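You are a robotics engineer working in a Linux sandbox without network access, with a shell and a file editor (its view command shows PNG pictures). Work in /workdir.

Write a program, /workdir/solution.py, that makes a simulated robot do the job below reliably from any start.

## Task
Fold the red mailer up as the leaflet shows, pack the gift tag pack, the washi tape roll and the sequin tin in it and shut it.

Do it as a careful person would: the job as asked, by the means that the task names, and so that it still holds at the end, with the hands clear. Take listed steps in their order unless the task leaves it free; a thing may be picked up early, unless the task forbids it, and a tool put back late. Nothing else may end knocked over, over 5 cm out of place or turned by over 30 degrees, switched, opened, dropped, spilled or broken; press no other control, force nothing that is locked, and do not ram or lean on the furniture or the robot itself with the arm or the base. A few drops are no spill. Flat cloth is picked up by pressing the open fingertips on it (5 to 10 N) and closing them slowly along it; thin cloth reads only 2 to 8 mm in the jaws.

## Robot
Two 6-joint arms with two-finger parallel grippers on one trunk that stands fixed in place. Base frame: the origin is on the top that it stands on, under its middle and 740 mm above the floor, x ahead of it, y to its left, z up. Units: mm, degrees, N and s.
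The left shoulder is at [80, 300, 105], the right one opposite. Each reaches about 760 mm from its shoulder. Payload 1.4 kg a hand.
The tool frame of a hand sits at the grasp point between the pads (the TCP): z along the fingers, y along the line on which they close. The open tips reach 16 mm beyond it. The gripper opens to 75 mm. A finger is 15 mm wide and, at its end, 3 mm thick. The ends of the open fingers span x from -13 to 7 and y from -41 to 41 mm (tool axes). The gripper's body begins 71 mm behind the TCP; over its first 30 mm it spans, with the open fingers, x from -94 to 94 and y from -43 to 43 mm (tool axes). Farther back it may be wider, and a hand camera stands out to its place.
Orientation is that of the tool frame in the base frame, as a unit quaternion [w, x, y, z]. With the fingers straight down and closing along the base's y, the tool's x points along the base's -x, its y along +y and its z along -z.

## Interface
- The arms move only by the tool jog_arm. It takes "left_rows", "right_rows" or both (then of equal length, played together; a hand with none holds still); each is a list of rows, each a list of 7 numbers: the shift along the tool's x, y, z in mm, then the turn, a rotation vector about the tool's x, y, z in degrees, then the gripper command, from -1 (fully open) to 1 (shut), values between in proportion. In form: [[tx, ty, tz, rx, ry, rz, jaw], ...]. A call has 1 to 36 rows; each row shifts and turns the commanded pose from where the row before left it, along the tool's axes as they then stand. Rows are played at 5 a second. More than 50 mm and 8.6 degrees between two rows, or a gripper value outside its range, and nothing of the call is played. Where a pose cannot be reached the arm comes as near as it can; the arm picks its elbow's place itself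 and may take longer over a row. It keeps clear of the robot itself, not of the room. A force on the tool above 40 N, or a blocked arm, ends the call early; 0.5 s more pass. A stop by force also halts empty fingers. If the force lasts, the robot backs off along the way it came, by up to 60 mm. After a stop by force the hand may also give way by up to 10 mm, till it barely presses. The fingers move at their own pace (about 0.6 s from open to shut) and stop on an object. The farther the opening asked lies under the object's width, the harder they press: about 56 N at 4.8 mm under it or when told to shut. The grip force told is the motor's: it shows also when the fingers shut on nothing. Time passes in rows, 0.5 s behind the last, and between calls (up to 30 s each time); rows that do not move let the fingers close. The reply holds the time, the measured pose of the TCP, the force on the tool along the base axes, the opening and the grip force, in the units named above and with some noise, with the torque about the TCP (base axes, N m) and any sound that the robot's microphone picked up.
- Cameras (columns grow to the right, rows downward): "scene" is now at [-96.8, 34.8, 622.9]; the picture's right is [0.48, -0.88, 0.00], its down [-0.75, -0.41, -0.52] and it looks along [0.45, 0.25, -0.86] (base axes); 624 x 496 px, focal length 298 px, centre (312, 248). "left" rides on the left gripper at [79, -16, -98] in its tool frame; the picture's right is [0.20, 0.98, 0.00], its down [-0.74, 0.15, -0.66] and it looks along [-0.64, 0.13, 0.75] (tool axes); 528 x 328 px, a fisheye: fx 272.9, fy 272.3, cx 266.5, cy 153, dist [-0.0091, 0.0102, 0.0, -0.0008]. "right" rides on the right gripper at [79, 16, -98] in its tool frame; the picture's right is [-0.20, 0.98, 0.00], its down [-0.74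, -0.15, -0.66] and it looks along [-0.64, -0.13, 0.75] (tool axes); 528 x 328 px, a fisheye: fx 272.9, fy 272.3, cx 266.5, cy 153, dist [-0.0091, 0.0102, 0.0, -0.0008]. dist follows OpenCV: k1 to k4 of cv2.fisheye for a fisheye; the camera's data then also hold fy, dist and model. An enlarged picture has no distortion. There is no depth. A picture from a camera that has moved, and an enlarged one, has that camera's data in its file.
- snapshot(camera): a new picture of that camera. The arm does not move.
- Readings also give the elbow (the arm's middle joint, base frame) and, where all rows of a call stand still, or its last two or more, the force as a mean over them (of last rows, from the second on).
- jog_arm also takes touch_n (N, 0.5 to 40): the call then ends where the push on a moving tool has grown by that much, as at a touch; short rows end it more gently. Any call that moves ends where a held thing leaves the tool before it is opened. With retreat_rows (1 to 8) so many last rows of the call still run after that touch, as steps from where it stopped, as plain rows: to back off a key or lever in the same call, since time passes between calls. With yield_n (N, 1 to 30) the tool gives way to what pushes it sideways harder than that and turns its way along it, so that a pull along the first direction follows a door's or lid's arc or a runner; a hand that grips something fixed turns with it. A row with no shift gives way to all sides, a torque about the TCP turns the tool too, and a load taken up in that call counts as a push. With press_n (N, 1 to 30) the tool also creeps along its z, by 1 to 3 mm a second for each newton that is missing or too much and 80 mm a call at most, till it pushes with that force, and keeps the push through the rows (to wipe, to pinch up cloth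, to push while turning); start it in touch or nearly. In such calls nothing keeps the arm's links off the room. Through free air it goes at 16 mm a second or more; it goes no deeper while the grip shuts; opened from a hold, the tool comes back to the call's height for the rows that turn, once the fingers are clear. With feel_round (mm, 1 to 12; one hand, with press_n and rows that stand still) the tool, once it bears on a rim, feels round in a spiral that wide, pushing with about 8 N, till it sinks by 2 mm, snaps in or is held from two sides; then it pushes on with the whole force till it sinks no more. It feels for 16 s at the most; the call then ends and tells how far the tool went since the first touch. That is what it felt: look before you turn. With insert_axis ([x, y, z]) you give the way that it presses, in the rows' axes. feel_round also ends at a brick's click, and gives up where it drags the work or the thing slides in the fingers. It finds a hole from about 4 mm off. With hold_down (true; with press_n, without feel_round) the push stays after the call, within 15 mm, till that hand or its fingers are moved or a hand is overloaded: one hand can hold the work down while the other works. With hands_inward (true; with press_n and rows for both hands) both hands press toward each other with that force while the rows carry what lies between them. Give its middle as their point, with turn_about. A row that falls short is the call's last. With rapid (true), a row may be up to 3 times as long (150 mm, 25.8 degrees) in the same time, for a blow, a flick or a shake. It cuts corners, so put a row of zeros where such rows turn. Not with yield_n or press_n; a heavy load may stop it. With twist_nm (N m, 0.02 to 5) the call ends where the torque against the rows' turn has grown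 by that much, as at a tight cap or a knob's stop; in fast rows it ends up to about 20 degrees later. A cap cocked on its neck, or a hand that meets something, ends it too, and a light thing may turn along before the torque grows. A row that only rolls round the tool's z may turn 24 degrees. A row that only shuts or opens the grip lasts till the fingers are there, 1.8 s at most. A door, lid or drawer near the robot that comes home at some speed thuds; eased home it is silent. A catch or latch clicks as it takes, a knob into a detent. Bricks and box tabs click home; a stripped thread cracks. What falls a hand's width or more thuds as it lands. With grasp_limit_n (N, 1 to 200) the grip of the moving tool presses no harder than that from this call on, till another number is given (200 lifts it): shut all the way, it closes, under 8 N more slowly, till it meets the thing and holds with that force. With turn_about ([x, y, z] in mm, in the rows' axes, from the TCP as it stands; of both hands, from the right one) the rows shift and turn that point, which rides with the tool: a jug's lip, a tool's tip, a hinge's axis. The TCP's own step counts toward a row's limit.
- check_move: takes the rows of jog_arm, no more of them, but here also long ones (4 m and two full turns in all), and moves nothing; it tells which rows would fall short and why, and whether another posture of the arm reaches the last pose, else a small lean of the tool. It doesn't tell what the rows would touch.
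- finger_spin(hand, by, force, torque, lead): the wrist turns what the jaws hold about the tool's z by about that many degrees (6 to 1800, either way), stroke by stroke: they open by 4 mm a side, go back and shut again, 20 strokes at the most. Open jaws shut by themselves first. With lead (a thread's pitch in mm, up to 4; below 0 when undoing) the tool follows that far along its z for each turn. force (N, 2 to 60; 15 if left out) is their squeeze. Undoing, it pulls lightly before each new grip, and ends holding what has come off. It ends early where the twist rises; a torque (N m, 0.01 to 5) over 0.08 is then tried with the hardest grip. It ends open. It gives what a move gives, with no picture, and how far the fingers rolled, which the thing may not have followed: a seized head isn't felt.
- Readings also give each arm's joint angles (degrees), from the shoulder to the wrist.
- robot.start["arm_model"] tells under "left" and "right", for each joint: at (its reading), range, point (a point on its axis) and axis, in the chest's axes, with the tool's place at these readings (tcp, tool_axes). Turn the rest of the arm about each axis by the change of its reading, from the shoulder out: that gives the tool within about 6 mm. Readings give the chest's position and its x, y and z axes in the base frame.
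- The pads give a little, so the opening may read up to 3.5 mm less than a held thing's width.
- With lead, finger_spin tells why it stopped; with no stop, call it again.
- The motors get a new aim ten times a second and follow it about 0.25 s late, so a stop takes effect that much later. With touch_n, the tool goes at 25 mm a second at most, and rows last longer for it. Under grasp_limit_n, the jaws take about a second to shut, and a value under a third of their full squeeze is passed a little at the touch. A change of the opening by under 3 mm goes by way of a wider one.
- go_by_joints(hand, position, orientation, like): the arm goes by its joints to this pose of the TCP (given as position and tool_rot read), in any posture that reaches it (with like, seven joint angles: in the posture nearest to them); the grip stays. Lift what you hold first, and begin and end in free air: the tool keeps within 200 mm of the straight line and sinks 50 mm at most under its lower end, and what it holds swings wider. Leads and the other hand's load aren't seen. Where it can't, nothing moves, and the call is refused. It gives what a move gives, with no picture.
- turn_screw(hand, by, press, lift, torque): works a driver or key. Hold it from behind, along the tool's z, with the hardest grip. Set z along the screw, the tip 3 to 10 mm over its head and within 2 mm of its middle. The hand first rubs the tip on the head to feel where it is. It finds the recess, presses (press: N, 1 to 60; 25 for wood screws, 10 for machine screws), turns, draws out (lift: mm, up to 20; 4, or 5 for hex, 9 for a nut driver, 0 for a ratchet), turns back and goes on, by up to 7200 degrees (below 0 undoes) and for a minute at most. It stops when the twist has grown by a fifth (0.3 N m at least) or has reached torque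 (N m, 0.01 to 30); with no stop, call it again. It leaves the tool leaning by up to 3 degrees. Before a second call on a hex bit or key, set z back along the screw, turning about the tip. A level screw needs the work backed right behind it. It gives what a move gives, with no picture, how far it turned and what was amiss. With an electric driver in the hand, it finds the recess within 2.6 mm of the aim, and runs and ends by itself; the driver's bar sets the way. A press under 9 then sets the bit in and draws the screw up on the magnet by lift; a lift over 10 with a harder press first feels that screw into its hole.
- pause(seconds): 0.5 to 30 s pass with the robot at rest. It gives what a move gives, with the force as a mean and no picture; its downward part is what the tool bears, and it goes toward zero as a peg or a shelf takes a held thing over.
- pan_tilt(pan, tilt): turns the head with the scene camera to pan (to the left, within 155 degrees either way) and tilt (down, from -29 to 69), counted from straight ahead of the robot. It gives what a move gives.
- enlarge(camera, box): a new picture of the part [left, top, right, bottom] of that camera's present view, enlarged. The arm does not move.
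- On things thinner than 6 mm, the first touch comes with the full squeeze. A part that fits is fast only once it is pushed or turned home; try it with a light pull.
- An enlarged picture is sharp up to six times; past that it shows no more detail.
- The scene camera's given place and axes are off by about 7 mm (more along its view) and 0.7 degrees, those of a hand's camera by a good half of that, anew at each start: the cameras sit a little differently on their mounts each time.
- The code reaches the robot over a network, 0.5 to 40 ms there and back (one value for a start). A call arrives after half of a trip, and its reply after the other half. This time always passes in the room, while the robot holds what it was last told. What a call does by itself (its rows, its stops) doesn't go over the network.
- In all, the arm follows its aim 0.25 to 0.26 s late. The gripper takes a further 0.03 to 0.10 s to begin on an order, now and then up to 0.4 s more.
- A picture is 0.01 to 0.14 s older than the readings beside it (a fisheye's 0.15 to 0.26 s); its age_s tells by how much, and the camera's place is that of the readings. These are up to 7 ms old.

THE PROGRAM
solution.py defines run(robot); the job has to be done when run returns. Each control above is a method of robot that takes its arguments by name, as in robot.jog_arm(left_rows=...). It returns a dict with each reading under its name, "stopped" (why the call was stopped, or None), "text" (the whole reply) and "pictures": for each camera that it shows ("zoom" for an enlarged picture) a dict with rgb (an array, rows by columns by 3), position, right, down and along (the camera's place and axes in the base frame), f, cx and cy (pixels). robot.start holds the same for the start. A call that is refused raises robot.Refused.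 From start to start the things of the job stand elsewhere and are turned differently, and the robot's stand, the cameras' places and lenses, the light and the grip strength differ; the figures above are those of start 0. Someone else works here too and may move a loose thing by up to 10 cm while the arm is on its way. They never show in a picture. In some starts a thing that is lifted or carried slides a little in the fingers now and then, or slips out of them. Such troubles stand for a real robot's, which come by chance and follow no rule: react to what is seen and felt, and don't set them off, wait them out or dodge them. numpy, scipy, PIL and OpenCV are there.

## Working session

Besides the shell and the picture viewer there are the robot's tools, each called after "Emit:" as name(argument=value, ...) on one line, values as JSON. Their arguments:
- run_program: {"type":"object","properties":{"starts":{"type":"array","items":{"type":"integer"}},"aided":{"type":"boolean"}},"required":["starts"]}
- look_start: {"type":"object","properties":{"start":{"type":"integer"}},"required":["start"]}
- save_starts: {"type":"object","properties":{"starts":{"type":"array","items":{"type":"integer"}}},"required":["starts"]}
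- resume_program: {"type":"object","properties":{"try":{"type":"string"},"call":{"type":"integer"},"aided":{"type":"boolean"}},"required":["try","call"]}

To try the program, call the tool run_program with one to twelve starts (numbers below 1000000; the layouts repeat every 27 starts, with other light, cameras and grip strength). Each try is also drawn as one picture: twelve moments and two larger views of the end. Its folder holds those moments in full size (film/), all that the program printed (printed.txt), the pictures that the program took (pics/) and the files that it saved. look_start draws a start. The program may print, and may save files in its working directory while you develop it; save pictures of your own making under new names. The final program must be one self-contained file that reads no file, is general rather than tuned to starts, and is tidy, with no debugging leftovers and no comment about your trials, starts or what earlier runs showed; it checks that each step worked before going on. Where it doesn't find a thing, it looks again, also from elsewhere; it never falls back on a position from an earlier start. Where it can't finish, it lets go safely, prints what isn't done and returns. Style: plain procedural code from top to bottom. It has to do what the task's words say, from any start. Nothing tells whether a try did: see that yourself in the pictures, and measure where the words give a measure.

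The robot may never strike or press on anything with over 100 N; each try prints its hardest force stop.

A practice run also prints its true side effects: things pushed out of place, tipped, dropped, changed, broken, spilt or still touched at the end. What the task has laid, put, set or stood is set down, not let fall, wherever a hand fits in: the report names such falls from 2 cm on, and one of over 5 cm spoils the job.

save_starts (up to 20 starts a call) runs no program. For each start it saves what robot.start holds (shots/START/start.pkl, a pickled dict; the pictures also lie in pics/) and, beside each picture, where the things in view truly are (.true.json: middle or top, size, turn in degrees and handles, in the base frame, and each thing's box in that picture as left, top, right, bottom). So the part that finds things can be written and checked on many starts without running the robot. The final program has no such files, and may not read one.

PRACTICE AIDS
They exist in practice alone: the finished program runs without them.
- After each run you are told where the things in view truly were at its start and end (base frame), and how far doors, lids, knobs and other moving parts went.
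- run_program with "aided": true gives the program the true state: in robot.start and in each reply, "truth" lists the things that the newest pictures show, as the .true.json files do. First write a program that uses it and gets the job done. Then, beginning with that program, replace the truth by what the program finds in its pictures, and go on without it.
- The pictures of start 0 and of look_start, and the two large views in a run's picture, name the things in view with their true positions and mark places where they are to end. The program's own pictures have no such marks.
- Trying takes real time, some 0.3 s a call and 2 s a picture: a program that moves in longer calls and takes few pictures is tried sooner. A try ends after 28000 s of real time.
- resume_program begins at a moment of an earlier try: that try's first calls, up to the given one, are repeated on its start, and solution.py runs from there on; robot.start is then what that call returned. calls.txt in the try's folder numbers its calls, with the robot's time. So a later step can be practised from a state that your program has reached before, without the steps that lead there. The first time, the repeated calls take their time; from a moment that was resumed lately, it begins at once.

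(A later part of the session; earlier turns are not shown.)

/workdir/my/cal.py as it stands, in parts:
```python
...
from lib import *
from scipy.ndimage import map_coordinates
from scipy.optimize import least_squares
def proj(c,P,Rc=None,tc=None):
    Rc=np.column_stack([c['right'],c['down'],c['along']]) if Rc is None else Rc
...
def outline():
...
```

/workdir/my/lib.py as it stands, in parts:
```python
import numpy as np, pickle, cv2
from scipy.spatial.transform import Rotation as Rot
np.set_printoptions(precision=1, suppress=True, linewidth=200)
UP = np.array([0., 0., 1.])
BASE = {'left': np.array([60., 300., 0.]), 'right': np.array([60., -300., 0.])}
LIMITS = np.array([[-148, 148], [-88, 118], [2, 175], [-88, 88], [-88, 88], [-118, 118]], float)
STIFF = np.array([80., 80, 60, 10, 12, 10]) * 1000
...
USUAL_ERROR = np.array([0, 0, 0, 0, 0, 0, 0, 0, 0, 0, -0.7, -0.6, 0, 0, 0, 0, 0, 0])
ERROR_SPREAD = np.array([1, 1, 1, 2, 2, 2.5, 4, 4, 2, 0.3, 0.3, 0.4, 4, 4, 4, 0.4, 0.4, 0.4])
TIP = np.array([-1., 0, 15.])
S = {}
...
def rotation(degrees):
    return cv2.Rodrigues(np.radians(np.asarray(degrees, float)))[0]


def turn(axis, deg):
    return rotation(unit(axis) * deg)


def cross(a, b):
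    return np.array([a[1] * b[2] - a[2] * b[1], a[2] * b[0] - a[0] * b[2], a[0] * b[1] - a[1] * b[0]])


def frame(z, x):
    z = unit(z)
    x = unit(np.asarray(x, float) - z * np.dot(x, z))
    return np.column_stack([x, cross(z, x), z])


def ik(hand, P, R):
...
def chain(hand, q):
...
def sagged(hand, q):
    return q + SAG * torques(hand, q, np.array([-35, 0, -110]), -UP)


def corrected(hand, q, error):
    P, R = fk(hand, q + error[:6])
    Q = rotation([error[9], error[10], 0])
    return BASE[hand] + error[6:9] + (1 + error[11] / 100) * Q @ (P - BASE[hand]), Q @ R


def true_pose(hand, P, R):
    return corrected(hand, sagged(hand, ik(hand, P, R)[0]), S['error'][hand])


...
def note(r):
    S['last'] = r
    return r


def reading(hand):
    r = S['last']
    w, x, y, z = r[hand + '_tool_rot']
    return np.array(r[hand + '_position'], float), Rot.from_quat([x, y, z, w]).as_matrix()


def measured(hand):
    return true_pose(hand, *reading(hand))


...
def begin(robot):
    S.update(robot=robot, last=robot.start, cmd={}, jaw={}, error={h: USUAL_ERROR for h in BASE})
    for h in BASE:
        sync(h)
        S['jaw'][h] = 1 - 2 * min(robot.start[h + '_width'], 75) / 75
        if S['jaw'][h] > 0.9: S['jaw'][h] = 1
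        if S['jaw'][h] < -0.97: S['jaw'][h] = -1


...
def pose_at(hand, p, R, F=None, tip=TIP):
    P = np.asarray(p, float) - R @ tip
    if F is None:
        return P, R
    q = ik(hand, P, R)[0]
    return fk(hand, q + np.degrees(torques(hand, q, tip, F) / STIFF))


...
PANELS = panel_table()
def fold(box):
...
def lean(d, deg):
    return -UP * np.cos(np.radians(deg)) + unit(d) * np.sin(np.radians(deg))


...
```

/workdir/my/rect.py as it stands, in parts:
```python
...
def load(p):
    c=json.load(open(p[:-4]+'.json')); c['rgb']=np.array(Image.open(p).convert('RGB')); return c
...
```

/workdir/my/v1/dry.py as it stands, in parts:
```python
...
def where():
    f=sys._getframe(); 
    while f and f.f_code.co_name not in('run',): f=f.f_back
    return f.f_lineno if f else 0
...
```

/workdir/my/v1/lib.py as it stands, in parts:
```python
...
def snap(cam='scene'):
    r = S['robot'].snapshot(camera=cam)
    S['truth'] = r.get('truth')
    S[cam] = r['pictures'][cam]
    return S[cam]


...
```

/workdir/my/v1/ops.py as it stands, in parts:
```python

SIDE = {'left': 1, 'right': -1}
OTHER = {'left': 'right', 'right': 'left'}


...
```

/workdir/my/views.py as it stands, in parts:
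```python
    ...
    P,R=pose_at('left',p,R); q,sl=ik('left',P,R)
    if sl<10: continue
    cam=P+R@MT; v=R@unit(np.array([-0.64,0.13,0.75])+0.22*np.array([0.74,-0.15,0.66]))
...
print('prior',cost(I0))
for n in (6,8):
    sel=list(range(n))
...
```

```bash
cd /workdir; python3 - <<'EOF'
import json,glob,numpy as np
for s in range(27):
    T={t['name']:t for f in glob.glob(f'shots/{s}/pics/*.true.json') for t in json.load(open(f))['things']}
    if s==0: print([k for k in T if 'red mailer ' not in k]); print([T[k] for k in T if 'leaf' in k])
    L=[T[k] for k in T if 'leaf' in k]; m=T['red mailer']
    its=[T[k]['centre'][:2] for k in ('gift tag pack','washi tape roll','sequin tin') if k in T]
    print(s,'M',m['centre'][:2],m['yaw'],'L',(L[0]['centre'],L[0].get('yaw')) if L else None,its)
EOF
```

```text
['red mailer', 'gift tag pack', 'washi tape roll', 'sequin tin', 'small kit board']
[]
0 M [210.0, 154.0] 111.0 L None [[198.0, 640.0], [248.0, 565.0], [299.0, 491.0]]
1 M [278.0, 143.0] 99.0 L None [[236.0, 537.0], [147.0, 520.0], [59.0, 502.0]]
2 M [231.0, 154.0] 89.0 L None [[265.0, 661.0], [199.0, 600.0], [133.0, 538.0]]
3 M [182.0, 140.0] 92.0 L None [[15.0, 564.0], [105.0, 562.0], [195.0, 560.0]]
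4 M [290.0, 143.0] 64.0 L None [[172.0, 461.0], [112.0, 528.0], [52.0, 595.0]]
5 M [252.0, 156.0] 66.0 L None [[185.0, 480.0], [161.0, 567.0], [137.0, 654.0]]
6 M [210.0, 149.0] 104.0 L None [[-16.0, 666.0], [30.0, 589.0], [76.0, 512.0]]
7 M [127.0, 131.0] -86.0 L ([573.0, 134.0, 133.0], -99.0) [[245.0, -294.0], [335.0, -295.0], [425.0, -296.0]]
8 M [148.0, 90.0] -77.0 L ([568.0, 105.0, 133.0], -105.0) [[390.0, -248.0], [306.0, -280.0], [222.0, -312.0]]
9 M [240.0, 153.0] 60.0 L None [[138.0, 610.0], [85.0, 537.0], [32.0, 464.0]]
10 M [248.0, 168.0] 57.0 L None [[176.0, 598.0], [252.0, 550.0], [328.0, 501.0]]
11 M [241.0, 203.0] 123.0 L None [[106.0, 645.0], [65.0, 565.0], [24.0, 485.0]]
12 M [140.0, -163.0] -30.0 L ([490.0, 124.0, 133.0], -48.0) [[418.0, -184.0], [465.0, -260.0], [513.0, -337.0]]
13 M [238.0, 126.0] 123.0 L None [[3.0, 486.0], [91.0, 508.0], [178.0, 530.0]]
14 M [245.0, 110.0] 120.0 L None [[182.0, 619.0], [186.0, 529.0], [189.0, 439.0]]
15 M [305.0, 146.0] 103.0 L None [[156.0, 425.0], [174.0, 513.0], [191.0, 602.0]]
16 M [312.0, 201.0] 103.0 L None [[-1.0, 624.0], [88.0, 612.0], [178.0, 601.0]]
17 M [291.0, 175.0] 115.0 L None [[59.0, 684.0], [106.0, 608.0], [154.0, 532.0]]
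18 M [223.0, 161.0] 72.0 L None [[165.0, 505.0], [213.0, 582.0], [260.0, 658.0]]
19 M [276.0, 162.0] 63.0 L None [[25.0, 689.0], [78.0, 616.0], [130.0, 543.0]]
20 M [348.0, 259.0] 93.0 L None [[171.0, 591.0], [81.0, 587.0], [-9.0, 582.0]]
21 M [237.0, 156.0] 100.0 L None [[182.0, 481.0], [217.0, 564.0], [252.0, 647.0]]
22 M [305.0, 182.0] 116.0 L ([-141.0, 314.0, 133.0], 86.0) [[425.0, 554.0], [345.0, 596.0], [265.0, 638.0]]
23 M [293.0, 93.0] 53.0 L None [[212.0, 393.0], [235.0, 480.0], [258.0, 567.0]]
24 M [267.0, 164.0] 66.0 L None [[141.0, 684.0], [125.0, 596.0], [109.0, 507.0]]
25 M [260.0, 184.0] 114.0 L None [[113.0, 477.0], [137.0, 564.0], [162.0, 651.0]]
26 M [212.0, 82.0] 102.0 L None [[173.0, 612.0], [109.0, 549.0], [45.0, 486.0]]
```

```bash
cd /workdir; sed -i 's/if sl<10: continue/if sl<12 or q[1]<-38 or p[0]<180 or P[2]<80: continue/; s/for n in (6,8)/for n in (7,)/' my/views.py; python3 my/views.py
```

```text
245 [-75.6 -37.   78.7 -49.3 -76.3 -87.4] [ 15.9  32.2 160.6  82.2  37.6 101.7] [-39.6  -0.3 134.9  28.8 -19.4  19. ]
prior 16.0556837539035
7 1.41
(230, -40, 80, -50, 0, -90) [-57.   22.4  84.5  73.1   0.  -97. ]
(190, 10, 90, -80, 50, -120) [-43.5 -24.3 151.9   8.6 -27.1 -94.6]
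(200, 160, 110, -90, 60, -120) [  8.9 -10.4 140.3  65.1 -58.8 -12.6]
(220, 150, 100, -110, 60, -110) [ -2.1  10.5 122.   75.5 -55.5  12.8]
(220, 80, 90, -20, 40, 120) [-83.9 -16.8 137.4  39.1  35.3  62.6]
(230, 210, 130, -80, 30, 30) [-14.6 -32.3 124.8  74.  -27.   92.1]
(190, 40, 70, -60, 0, 110) [-71.9   2.8 110.8  66.3   0.   98.1]
```

```bash
cd /workdir; cat > my/vis.py <<'EOF'


MOUNT = {'left': (np.array([78.55, -16.3, -97.7]), rotation([-34.38, -27.93, 74.68])),
         'right': (np.array([78.55, 16.3, -97.7]), rotation([-29.52, -36.23, 96.78]))}
VIEWPOINTS = [(230, -40, 80, -50, 0, -90), (190, 10, 90, -80, 50, -120), (200, 160, 110, -90, 60, -120), (220, 150, 100, -110, 60, -110),
              (230, 210, 130, -80, 30, 30), (220, 80, 90, -20, 40, 120), (190, 40, 70, -60, 0, 110)]


def outline_table():
    polygons = [outline[:, :2].astype('f4') for *_, outline in PANELS.values()]
    rows, fences = [], np.zeros((len(polygons), 8, 3))
    for i, V in enumerate(polygons):
        for j, (a, b) in enumerate(zip(V, np.roll(V, -1, 0))):
            length = np.linalg.norm(b - a)
            n = np.array([(b - a)[1], (a - b)[0]]) / length
            n *= np.sign(n @ (a - V.mean(0)))
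            fences[i, j] = *n, -n @ a
            for t in np.arange(4, length - 3, 5):
                p = a + (b - a) * t / length
                cut = all(cv2.pointPolygonTest(W, tuple(map(float, p + n)), False) < 0 for W in polygons)
                rows.append([i, *p, 1.5, *n, 0, cut])
    rows = np.array(rows)
    return rows[:, 0].astype(int), rows[:, 1:4], rows[:, 4:7], rows[:, 7] > 0, fences


OWNER, RIM, OUTWARD, CUT, FENCES = outline_table()


def mounted(hand, P, R, error):
    return P + R @ (MOUNT[hand][0] + error[12:15]), R @ rotation(error[15:]) @ MOUNT[hand][1]


def shifted(picture, error):
    R = np.column_stack([picture[k] for k in ('right', 'down', 'along')])
    return picture['position'] + R @ error[:3], R @ rotation(error[3:])


def project(view, points, pose=None):
    t, R = pose or view['pose']
    d = (np.atleast_2d(points) - t) @ R
    if 'dist' in view:
        r = np.hypot(d[:, 0], d[:, 1]) + 1e-9
        angle = np.arctan2(r, d[:, 2])
        scale = angle * np.polyval([*view['dist'][::-1], 1], angle ** 2) / r
    else:
        scale = 1 / np.maximum(d[:, 2], 30)
    return d[:, :2] * scale[:, None] * [view['f'], view.get('fy', view['f'])] + [view['cx'], view['cy']]


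def arm_cover(view, hands):
    cover = np.zeros(view['rgb'].shape[:2], 'u1')
    for hand in hands:
        P, R = measured(hand)
        base, shoulder, elbow, wrist, W, _ = chain(hand, ik(hand, P, R)[0])[2]
        half = S['last'][hand + '_width'] / 2
        limbs = [(base, shoulder, 52), (shoulder, elbow, 55), (elbow, wrist, 52), (wrist, W, 58), (W, W + 80 * R[:, 2], 48)]
        limbs += [(P + R @ a, P + R @ b, r) for a, b, r in [([-65, 0, -82], [-20, 0, -82], 55), ([-20, 0, -118], MOUNT[hand][0], 14), (MOUNT[hand][0], MOUNT[hand][0], 32)]]
        limbs += [(P + R @ [x, s * (half + 14), -62], P + R @ [0, s * half, 10], 16) for s in (1, -1) for x in (-85, -60, -35, -5)]
        for a, b, radius in limbs:
            points = np.linspace(a, b, 10)
            for (u, v), depth in zip(project(view, points), np.linalg.norm(points - view['pose'][0], axis=1)):
                cv2.circle(cover, (int(np.clip(u, -9999, 9999)), int(np.clip(v, -9999, 9999))), int(1.1 * radius * view['f'] / depth), 1, -1)
    return cover > 0


def prepare(picture, camera):
    view = dict(picture)
    rgb = view['rgb'].astype('f4')
    view['redness'] = (rgb[..., 0] - np.maximum(rgb[..., 1], rgb[..., 2])) / (rgb[..., 0] + rgb[..., 1] + 10)
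    if camera in BASE:
        view['q'] = sagged(camera, ik(camera, *reading(camera))[0])
        view['pose'] = mounted(camera, *measured(camera), S['error'][camera])
        hidden = (cv2.blur(rgb[..., 0], (3, 3)) < 85) | arm_cover(view, [OTHER[camera]])
    else:
        view['pose'] = shifted(picture, S['error']['scene'])
        hidden = arm_cover(view, BASE)
    red = cv2.blur(view['redness'], (3, 3)) > 0.27
    view['hidden'] = hidden & ~red
    view['vote'] = np.where(red, 1, np.where(hidden, 0, -1)).astype('f4')
    return view


def snap(camera):
    return prepare(S['robot'].snapshot(camera=camera)['pictures'][camera], camera)


def head(pan, tilt):
    note(S['robot'].pan_tilt(pan=float(pan), tilt=float(tilt)))
    S['scene'] = snap('scene')
    return S['scene']


def close_up(points, margin):
    H, W = S['scene']['rgb'].shape[:2]
    uv = project(S['scene'], points)
    half = min(max(np.ptp(uv[:, 0]) / 2 + margin, (np.ptp(uv[:, 1]) / 2 + margin) * W / H), W / 2 - 1) * np.array([1, H / W])
    middle = np.clip((uv.min(0) + uv.max(0)) / 2, half, [W, H] - half)
    reply = S['robot'].enlarge(camera='scene', box=[int(v) for v in (*(middle - half), *(middle + half))])
    return prepare(reply['pictures']['zoom'], 'scene')


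def frames(box):
    return [np.array(part) for part in zip(*fold(box).values())]


def rim_points(box, local=RIM, owner=OWNER):
    R, t = frames(box)
    return np.einsum('nij,nj->ni', R[owner], local) + t[owner]


def first_hit(box, eye, points):
    R, t = frames(box)
    origin = np.einsum('pj,pji->pi', eye - t, R)
    rays = (points - eye) @ R
    k = (1.5 - origin[:, None, 2]) / (rays[..., 2] + 1e-9)
    hit = origin[:, None, :] + k[..., None] * rays
    hit[..., 2] = 1
    return np.where((hit @ FENCES.transpose(0, 2, 1) <= 0).all(2) & (k > 0), k, np.inf)


def visible_rim(view, box):
    R, t = frames(box)
    eye = view['pose'][0]
    sight = eye - rim_points(box)
    distance = np.linalg.norm(sight, axis=1)
    sight = np.einsum('nj,nji->ni', sight / distance[:, None], R[OWNER])
    local = RIM + 1.5 * np.sign(sight[:, 2:]) * UP
    P, beyond, ahead = (rim_points(box, local + d) for d in (0, OUTWARD, np.cross(UP, OUTWARD)))
    uv = project(view, P)
    along = project(view, ahead) - uv
    normal = along[:, ::-1] * [1, -1] / (np.linalg.norm(along, axis=1)[:, None] + 1e-9)
    normal *= np.sign(((project(view, beyond) - uv) * normal).sum(1))[:, None]
    aside = normal @ view['pose'][1][:, :2].T
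    hits = first_hit(box, eye, P)
    hits[OWNER, np.arange(len(P))] = np.inf
    in_front = (hits.min(0) - 1) * distance > -1
    clear = np.isinf(first_hit(box, eye, P + 3 * aside).min(0)) & np.isinf(first_hit(box, eye, P + 8 * aside).min(0))
    cut_shows = CUT & ((sight * OUTWARD).sum(1) > 0.45) & (box.get('back', 0) > 45)
    framed = (uv > 4).all(1) & (uv < np.array(view['rgb'].shape[1::-1]) - 5).all(1)
    keep = in_front & framed & (clear | cut_shows) & (abs(sight[:, 2]) > 0.08)
    return local[keep], OWNER[keep], uv[keep], normal[keep]


def edge_profile(view, uv, normal, reach):
    steps = np.arange(-reach - 2, reach + 2.1, 0.5)
    along = normal[:, ::-1] * [1, -1]
    sample = lambda image, q: map_coordinates(image, [q[..., 1], q[..., 0]], order=1, cval=np.nan, output='f4')
    q = uv[:, None] + steps[:, None] * normal[:, None]
    redness = sum(sample(view['redness'], q + d * along[:, None]) for d in (-2, 0, 2)) / 3
    hidden = sample(view['hidden'].astype('f4'), q + 1.5 * normal[:, None])[:, 4:-4] != 0
    drop = np.nan_to_num(np.minimum(redness[:, 1:-7], 0.6) - redness[:, 7:-1]) * (redness[:, :-8] > 0.28)
    return steps[4:-4], np.where(hidden, 0, np.maximum(drop, 0)), hidden


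def match_edges(view, box, reach):
    local, owner, uv, normal = visible_rim(view, box)
    steps, drop, hidden = edge_profile(view, uv, normal, reach)
    best = np.argmax(np.minimum(drop, 0.3) + 0.2 * drop - 0.003 * abs(steps), 1)
    found = drop[np.arange(len(best)), best] > 0.14
    weight = drop ** 3 * (abs(steps - steps[best, None]) <= 2) + 1e-12
    offset = weight @ steps / weight.sum(1)
    return dict(local=local[found], owner=owner[found], at=(uv + offset[:, None] * normal)[found], normal=normal[found],
                offset=offset[found], expected=(~hidden[:, len(steps) // 2]).sum())


def edge_errors(view, match, box, pose=None):
    return ((project(view, rim_points(box, match['local'], match['owner']), pose) - match['at']) * match['normal']).sum(1)


def locate_blank(view):
    cell, corner = 6, np.array([-260, -760])
    X, Y = np.meshgrid(np.arange(180) * cell + corner[0], np.arange(254) * cell + corner[1])
    uv = project(view, np.stack([X, Y, 0 * X + 3], -1).reshape(-1, 3)).reshape(*X.shape, 2).astype('f4')
    votes = cv2.remap(view['vote'], uv, None, cv2.INTER_LINEAR)
    results = []
    for yaw in range(0, 360, 4):
        shape = np.zeros((109, 109), 'u1')
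        for *_, outline in PANELS.values():
            cv2.fillConvexPoly(shape, np.round(16 * ((outline @ turn(UP, yaw).T)[:, :2] / cell + 54)).astype('i4'), 1, shift=4)
        pattern = 1.5 * shape - 0.5 * cv2.dilate(shape, np.ones((7, 7)))
        _, score, _, (i, j) = cv2.minMaxLoc(cv2.matchTemplate(votes, pattern.astype('f4'), cv2.TM_CCORR))
        results.append((score / shape.sum(), corner[0] + (i + 54) * cell, corner[1] + (j + 54) * cell, yaw))
    score, x, y, yaw = max(results)
    return score, dict(x=float(x), y=float(y), yaw=float(yaw))


def fit_edges(views, box, spread, prior=None, reaches=(10, 6, 4, 3)):
    keys = list(spread)
    prior, scale = np.array([(prior or box).get(k, 0.) for k in keys]), np.array(list(spread.values()), float)
    for reach in reaches:
        matches = [match_edges(view, box, reach) for view in views]

        def errors(values):
            trial = {**box, **dict(zip(keys, values))}
            return np.concatenate([edge_errors(v, m, trial) for v, m in zip(views, matches)] + [1.5 * (values - prior) / scale])

        box = {**box, **dict(zip(keys, least_squares(errors, [box.get(k, 0.) for k in keys], loss='soft_l1', f_scale=reach / 6, ftol=1e-3).x))}
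    matches = [match_edges(view, box, 3) for view in views]
    return box, sum((abs(m['offset']) < 1.5).sum() for m in matches) / max(20, sum(m['expected'] for m in matches))


def fit_camera(view, box):
    t, R = view['pose']
    moved = lambda x: (t + x[:3], rotation(x[3:]) @ R)
    x = np.zeros(6)
    for reach in (36, 24, 14, 8, 4, 3):
        match = match_edges({**view, 'pose': moved(x)}, box, reach)
        errors = lambda x: np.r_[edge_errors(view, match, box, moved(x)), x[:3] / (8 if reach > 20 else 40), x[3:] / 6]
        x = least_squares(errors, x, loss='cauchy', f_scale=max(0.7, reach / 6), ftol=1e-3).x
    good = abs(edge_errors(view, match, box, moved(x))) < 1.2
    return {k: match[k][good] for k in ('local', 'owner', 'at', 'normal')} if good.sum() > max(30, 0.55 * match['expected']) else None


FINGER_ENDS = np.array([[5, -39, 15.5], [5, 39, 15.5]])


def finger_ends(hand, views):
    image = np.percentile([view['rgb'][..., 0] for view in views], 60, axis=0).astype('f4')
    ends = []
    for u, v in project(views[0], FINGER_ENDS, MOUNT[hand]).astype(int) - [35, 32]:
        patch = cv2.resize(image[v:v + 80, u:u + 70], None, fx=4, fy=4, interpolation=cv2.INTER_CUBIC)
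        dark = patch < (np.percentile(patch, 5) + np.median(patch[:60])) / 2
        _, labels, stats, _ = cv2.connectedComponentsWithStats(dark.astype('u1'))
        rows, columns = np.nonzero(labels == 1 + np.argmax(stats[1:, 4]))
        ends.append([u + columns[rows < rows.min() + 10].mean() / 4 - 0.4, v + rows.min() / 4 - 0.5])
    return np.array(ends)


def solve_errors(box, scene, pictures):
    scene_match = fit_camera(scene, box)
    matches = {hand: [(view, m) for view in views for m in [fit_camera(view, box)] if m] for hand, views in pictures.items()}
    if scene_match is None or min(map(len, matches.values())) < 4:
        return None
    ends = {hand: finger_ends(hand, views) for hand, views in pictures.items()}
    split = lambda x: ({**box, 'x': x[0], 'y': x[1], 'yaw': x[2]}, dict(scene=x[3:9], left=x[9:27], right=x[27:]))
    weighed = lambda e: e / np.sqrt(len(e) / 20)

    def errors(x):
        trial, error = split(x)
        parts = [2 * weighed(edge_errors(scene, scene_match, trial, shifted(scene, error['scene']))), error['scene'] / [7, 7, 12, 0.7, 0.7, 0.7]]
        for hand in BASE:
            e = error[hand]
            parts += [weighed(edge_errors(view, m, trial, mounted(hand, *corrected(hand, view['q'], e), e))) for view, m in matches[hand]]
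            parts += [(e - USUAL_ERROR) / ERROR_SPREAD, 1.5 * (project(pictures[hand][0], FINGER_ENDS, mounted(hand, np.zeros(3), np.eye(3), e)) - ends[hand]).ravel()]
        return np.concatenate(parts)

    result = least_squares(errors, np.r_[box['x'], box['y'], box['yaw'], np.zeros(6), USUAL_ERROR, USUAL_ERROR], loss='soft_l1', f_scale=2, ftol=1e-4)
    print('calibrated', [len(m) for m in matches.values()], round(result.cost))
    return split(result.x)
EOF
python3 - <<'EOF'
s=open('/workdir/my/lib.py').read()
s=s.replace("from scipy.spatial","from scipy.ndimage import map_coordinates\nfrom scipy.optimize import least_squares\nfrom scipy.spatial")
s=s.replace("error={h: USUAL_ERROR for h in BASE})","error=dict(scene=np.zeros(6), left=USUAL_ERROR, right=USUAL_ERROR))")
s=s.replace("LIMITS =","SIDE = {'left': 1, 'right': -1}\nOTHER = {'left': 'right', 'right': 'left'}\nLIMITS =",1)
open('/workdir/my/lib.py','w').write(s)
EOF
cat > my/tv.py <<'EOF'
import sys,json,glob,time
exec(open('/workdir/my/lib.py').read()); exec(open('/workdir/my/vis.py').read())
from PIL import Image
class Rb: pass
def overlay(view,box,k=1):
    im=view['rgb'].copy(); im[view['hidden']]=im[view['hidden']]//2+np.array([0,0,100],'u1')
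    im=cv2.resize(im,None,fx=k,fy=k)
    _,_,uv,_=visible_rim(view,box)
    for p in uv: cv2.circle(im,tuple(int((v+.5)*k*4) for v in p),4,(0,255,0),-1,shift=2)
    return im
def sheet(ims,cols,size=(624,496)):
    ims=[cv2.resize(i,size,interpolation=cv2.INTER_AREA) for i in ims]
    while len(ims)%cols: ims.append(0*ims[0])
    Image.fromarray(np.vstack([np.hstack(ims[i:i+cols]) for i in range(0,len(ims),cols)])).save('/workdir/my/o.png')
EOF
cat > /tmp/t1.py <<'EOF'
exec(open('/workdir/my/tv.py').read())
ims=[]
for s in range(31):
    r=Rb(); r.start=pickle.load(open(f'/workdir/shots/{s}/start.pkl','rb')); begin(r)
    T=[t for t in json.load(open(glob.glob(f'/workdir/shots/{s}/pics/*scene.true.json')[0]))['things'] if t['name']=='red mailer'][0]
    t0=time.time(); v=prepare(r.start['pictures']['scene'],'scene'); sc,b=locate_blank(v); b2,q=fit_edges([v],b,dict(x=20,y=20,yaw=10))
    print(s,'%.2f %.2f'%(sc,q),np.array([b2['x']-T['centre'][0],b2['y']-T['centre'][1],(b2['yaw']-T['yaw']+180)%360-180]),'%.1fs'%(time.time()-t0),end=' | ')
    if s in(0,7,12,22): ims.append(overlay(v,b2))
sheet(ims,2)
for s in range(4):
    D=pickle.load(open(f'/workdir/runs/063_start{s}/cal.pkl','rb')); pics={h:[] for h in BASE}
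    S['error']=dict(scene=np.zeros(6),left=USUAL_ERROR,right=USUAL_ERROR)
    for kind,c,b,r in D:
        if kind in BASE and len(pics[kind])<7: S['last']=r; pics[kind].append(prepare(c,kind))
    S['last']=pickle.load(open(f'/workdir/shots/1/start.pkl','rb'))
    sc=prepare(D[1][1],'scene'); b0,q=fit_edges([sc],locate_blank(sc)[1],dict(x=20,y=20,yaw=10))
    t0=time.time(); b1,e=solve_errors(b0,sc,pics); print(s,b0,q,'\n',b1,{k:b[k] for k in('x','y','yaw')},'%.1fs'%(time.time()-t0)); print(e)
    if s==0:
        S['error']=e
        for h in BASE:
            for p,az,tl,ro in [((250,0,0),-60,0,0),((250,0,0),-60,40,0),((275,100,30),-90,56,90),((275,100,30),-90,56,-90),((300,100,110),-90,76,0)]:
                m=SIDE[h]; d=turn(UP,az*m)[:,0]; R=frame(lean(d,tl),turn(lean(d,tl),ro*m)@-d); p=np.array(p)*[1,m,1]
                P,R2=true_pose(h,*pose_at(h,p,R)); print(h,p,tl,ro,'%.0f'%ik(h,*pose_at(h,p,R))[1],P+R2@TIP-p)
EOF
python3 /tmp/t1.py
```

```text
0 0.88 0.88 [ 9.2 -4.9 -0.5] 0.2s | 1 1.03 0.40 [  3.1 -12.2   0.4] 0.2s | 2 0.99 0.56 [ 4.9 12.1  0.3] 0.2s | 3 0.88 0.88 [-13.   -6.3   0.3] 0.2s | 4 0.94 0.99 [ 0.1 -0.3  0.6] 0.2s | 5 0.93 0.98 [ 6.9 -0.6 -0.8] 0.2s | 6 0.84 0.74 [ 2.6  1.2 -0.7] 0.2s | 7 0.90 0.82 [ 2.3 -0.1 -0.2] 0.2s | 8 0.92 0.89 [-1.6 -4.6 -0.3] 0.2s | 9 0.99 0.53 [ 3.8 -1.7  0.1] 0.2s | 10 0.88 0.97 [-6.1  6.9  0.8] 0.2s | 11 0.91 0.39 [ 12.9 -10.2  -1.2] 0.2s | 12 0.99 0.66 [ 6.   0.7 -0.4] 0.2s | 13 0.87 0.87 [-1.5 -7.1  0. ] 0.2s | 14 0.92 0.73 [2.8 1.7 0.3] 0.2s | 15 0.95 0.91 [7.3 6.  0.1] 0.2s | 16 0.99 0.78 [12.9 -2.5  0. ] 0.2s | 17 0.97 0.85 [  1.7 -12.9   0.3] 0.2s | 18 1.01 0.70 [-2.8  0.4 -0.7] 0.2s | 19 0.93 1.01 [  2.4 -17.3   0.3] 0.2s | 20 0.75 0.66 [-13.4   1.6   1.7] 0.2s | 21 0.95 0.81 [-13.3  -0.   -0.4] 0.2s | 22 1.00 0.94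 [5.8 9.  0.3] 0.2s | 23 1.03 0.91 [-2.1 10.6 -0.3] 0.2s | 24 0.96 0.87 [-5.4 14.4 -0.1] 0.2s | 25 0.89 0.89 [-7.5 -6.1  0.4] 0.2s | 26 0.85 0.92 [-0.8  3.1  0.5] 0.2s | 27 0.90 0.78 [-12.9  -9.2  -0.1] 0.2s | 28 0.99 0.92 [-3.6 -6.4 -0.4] 0.2s | 29 0.97 0.92 [ 5.  -8.5  0. ] 0.2s | 30 0.92 0.76 [-3.6  1.7 -0.2] 0.2s | calibrated [7, 7] 77
0 {'x': np.float64(245.0711145109826), 'y': np.float64(34.26080375070911), 'yaw': np.float64(102.85840071676245)} 0.28040540540540543 
 {'x': np.float64(234.88947418295407), 'y': np.float64(38.236850248902364), 'yaw': np.float64(103.30155899175469)} {'x': 238.0, 'y': 42.0, 'yaw': 103.0} 4.0s
{'scene': array([-1.2,  4.3,  6. , -0.5, -0.4, -0.4]), 'left': array([-0.4,  0.5, -0.4, -0. , -0.8, -0.4,  2.1, -3.9, -0. ,  0. , -0.8, -0.9, -3.6,  3.4,  3.6,  0. ,  0.1, -0.1]), 'right': array([ 0.4,  0.5, -0.3, -0.4, -1.7, -2.5, -1.1,  3.7,  1.1,  0.1, -0.8, -0.6,  3.7,  2.1, -5. ,  0. , -0. , -0.1])}
left [250   0   0] 0 0 29 [-4.1 -3.5 -2.5]
left [250   0   0] 40 0 36 [-4.7 -2.5 -2.3]
left [275 100  30] 56 90 -35 [-2.7 -4.3  0.7]
left [275 100  30] 56 -90 34 [-2.  -4.4  1.3]
left [300 100 110] 76 0 14 [-3.5 -4.5  0.4]
right [250   0   0] 0 0 29 [ 2.1 -0.2 -0.7]
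right [250   0   0] 40 0 36 [ 1.3 -1.5  0.1]
right [ 275 -100   30] 56 90 -35 [-1.4  1.2 -0.7]
right [ 275 -100   30] 56 -90 34 [-1.7 -0.1 -5.2]
right [ 300 -100  110] 76 0 14 [ 0.2  1.4 -3.6]
calibrated [7, 7] 66
1 {'x': np.float64(265.798726015024), 'y': np.float64(36.19716600186245), 'yaw': np.float64(92.93368141243158)} 0.266025641025641 
 {'x': np.float64(276.9968492843148), 'y': np.float64(40.133846742207645), 'yaw': np.float64(92.89717774024341)} {'x': 270.0, 'y': 39.0, 'yaw': 92.0} 5.1s
{'scene': array([ 0.5, -9.1, 25.5,  0.1, -0.4, -0.3]), 'left': array([ 0.6,  0.3, -0.1, -0.8,  2.4,  0.7,  1.5, -8.3, -0.9, -0.2, -0.8, -0.6, -4.6, -0.8,  3.2,  0.1,  0.5, -0.1]), 'right': array([ 0.7, -0.3, -0.7, -3.3, -1.4, -3.3, -5.5,  6.7, -1. ,  0.2, -0.7, -0.6, -6.3, -1.3,  2.3,  0. ,  0. ,  0.2])}
calibrated [7, 7] 58
2 {'x': np.float64(267.9731787244312), 'y': np.float64(35.049498346586965), 'yaw': np.float64(80.5761578058353)} 0.22435897435897437 
 {'x': np.float64(263.56537853468615), 'y': np.float64(20.22183565461345), 'yaw': np.float64(80.42875628267075)} {'x': 260.0, 'y': 21.0, 'yaw': 81.0} 5.9s
{'scene': array([ 9.5,  3. , 13.4, -0.4,  0.3,  0.1]), 'left': array([ 0.8,  0.3, -0.2, -1. , -0.8, -4.3, -0. , -0.8,  0.3, -0.1, -0.7, -0.7,  3.4,  1.3, -9. ,  0.2, -0.2, -0.1]), 'right': array([-0.5, -0.5,  0.3, -1.2, -0.3, -0.9, -0.4,  3.7, -0.7, -0.1, -0.8, -0.7,  0.1,  2.6,  4.7,  0.3, -0. ,  0.3])}
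calibrated [7, 7] 59
3 {'x': np.float64(209.36674591082337), 'y': np.float64(26.683411679264005), 'yaw': np.float64(83.50529470216281)} 0.8846153846153846 
 {'x': np.float64(213.26715494038132), 'y': np.float64(26.402647194373955), 'yaw': np.float64(83.07085489980665)} {'x': 224.0, 'y': 29.0, 'yaw': 83.0} 4.7s
{'scene': array([-5.2,  2.5,  4. ,  0.5,  0.6,  0.3]), 'left': array([-0.7,  0.6,  0.6, -0.4, -0.3,  0.6, -2.3, -3.4,  2. , -0.1, -1.4, -0.9,  5.2,  1.6,  5.3, -0.7, -0.3, -0. ]), 'right': array([ 0.1,  0.2, -0. ,  2.7, -0.2,  1.1,  3.4,  1.7, -1.4,  0.1, -0.7, -1.1, -5.9,  0.6,  2.5,  0.1,  0.4, -0.1])}
```

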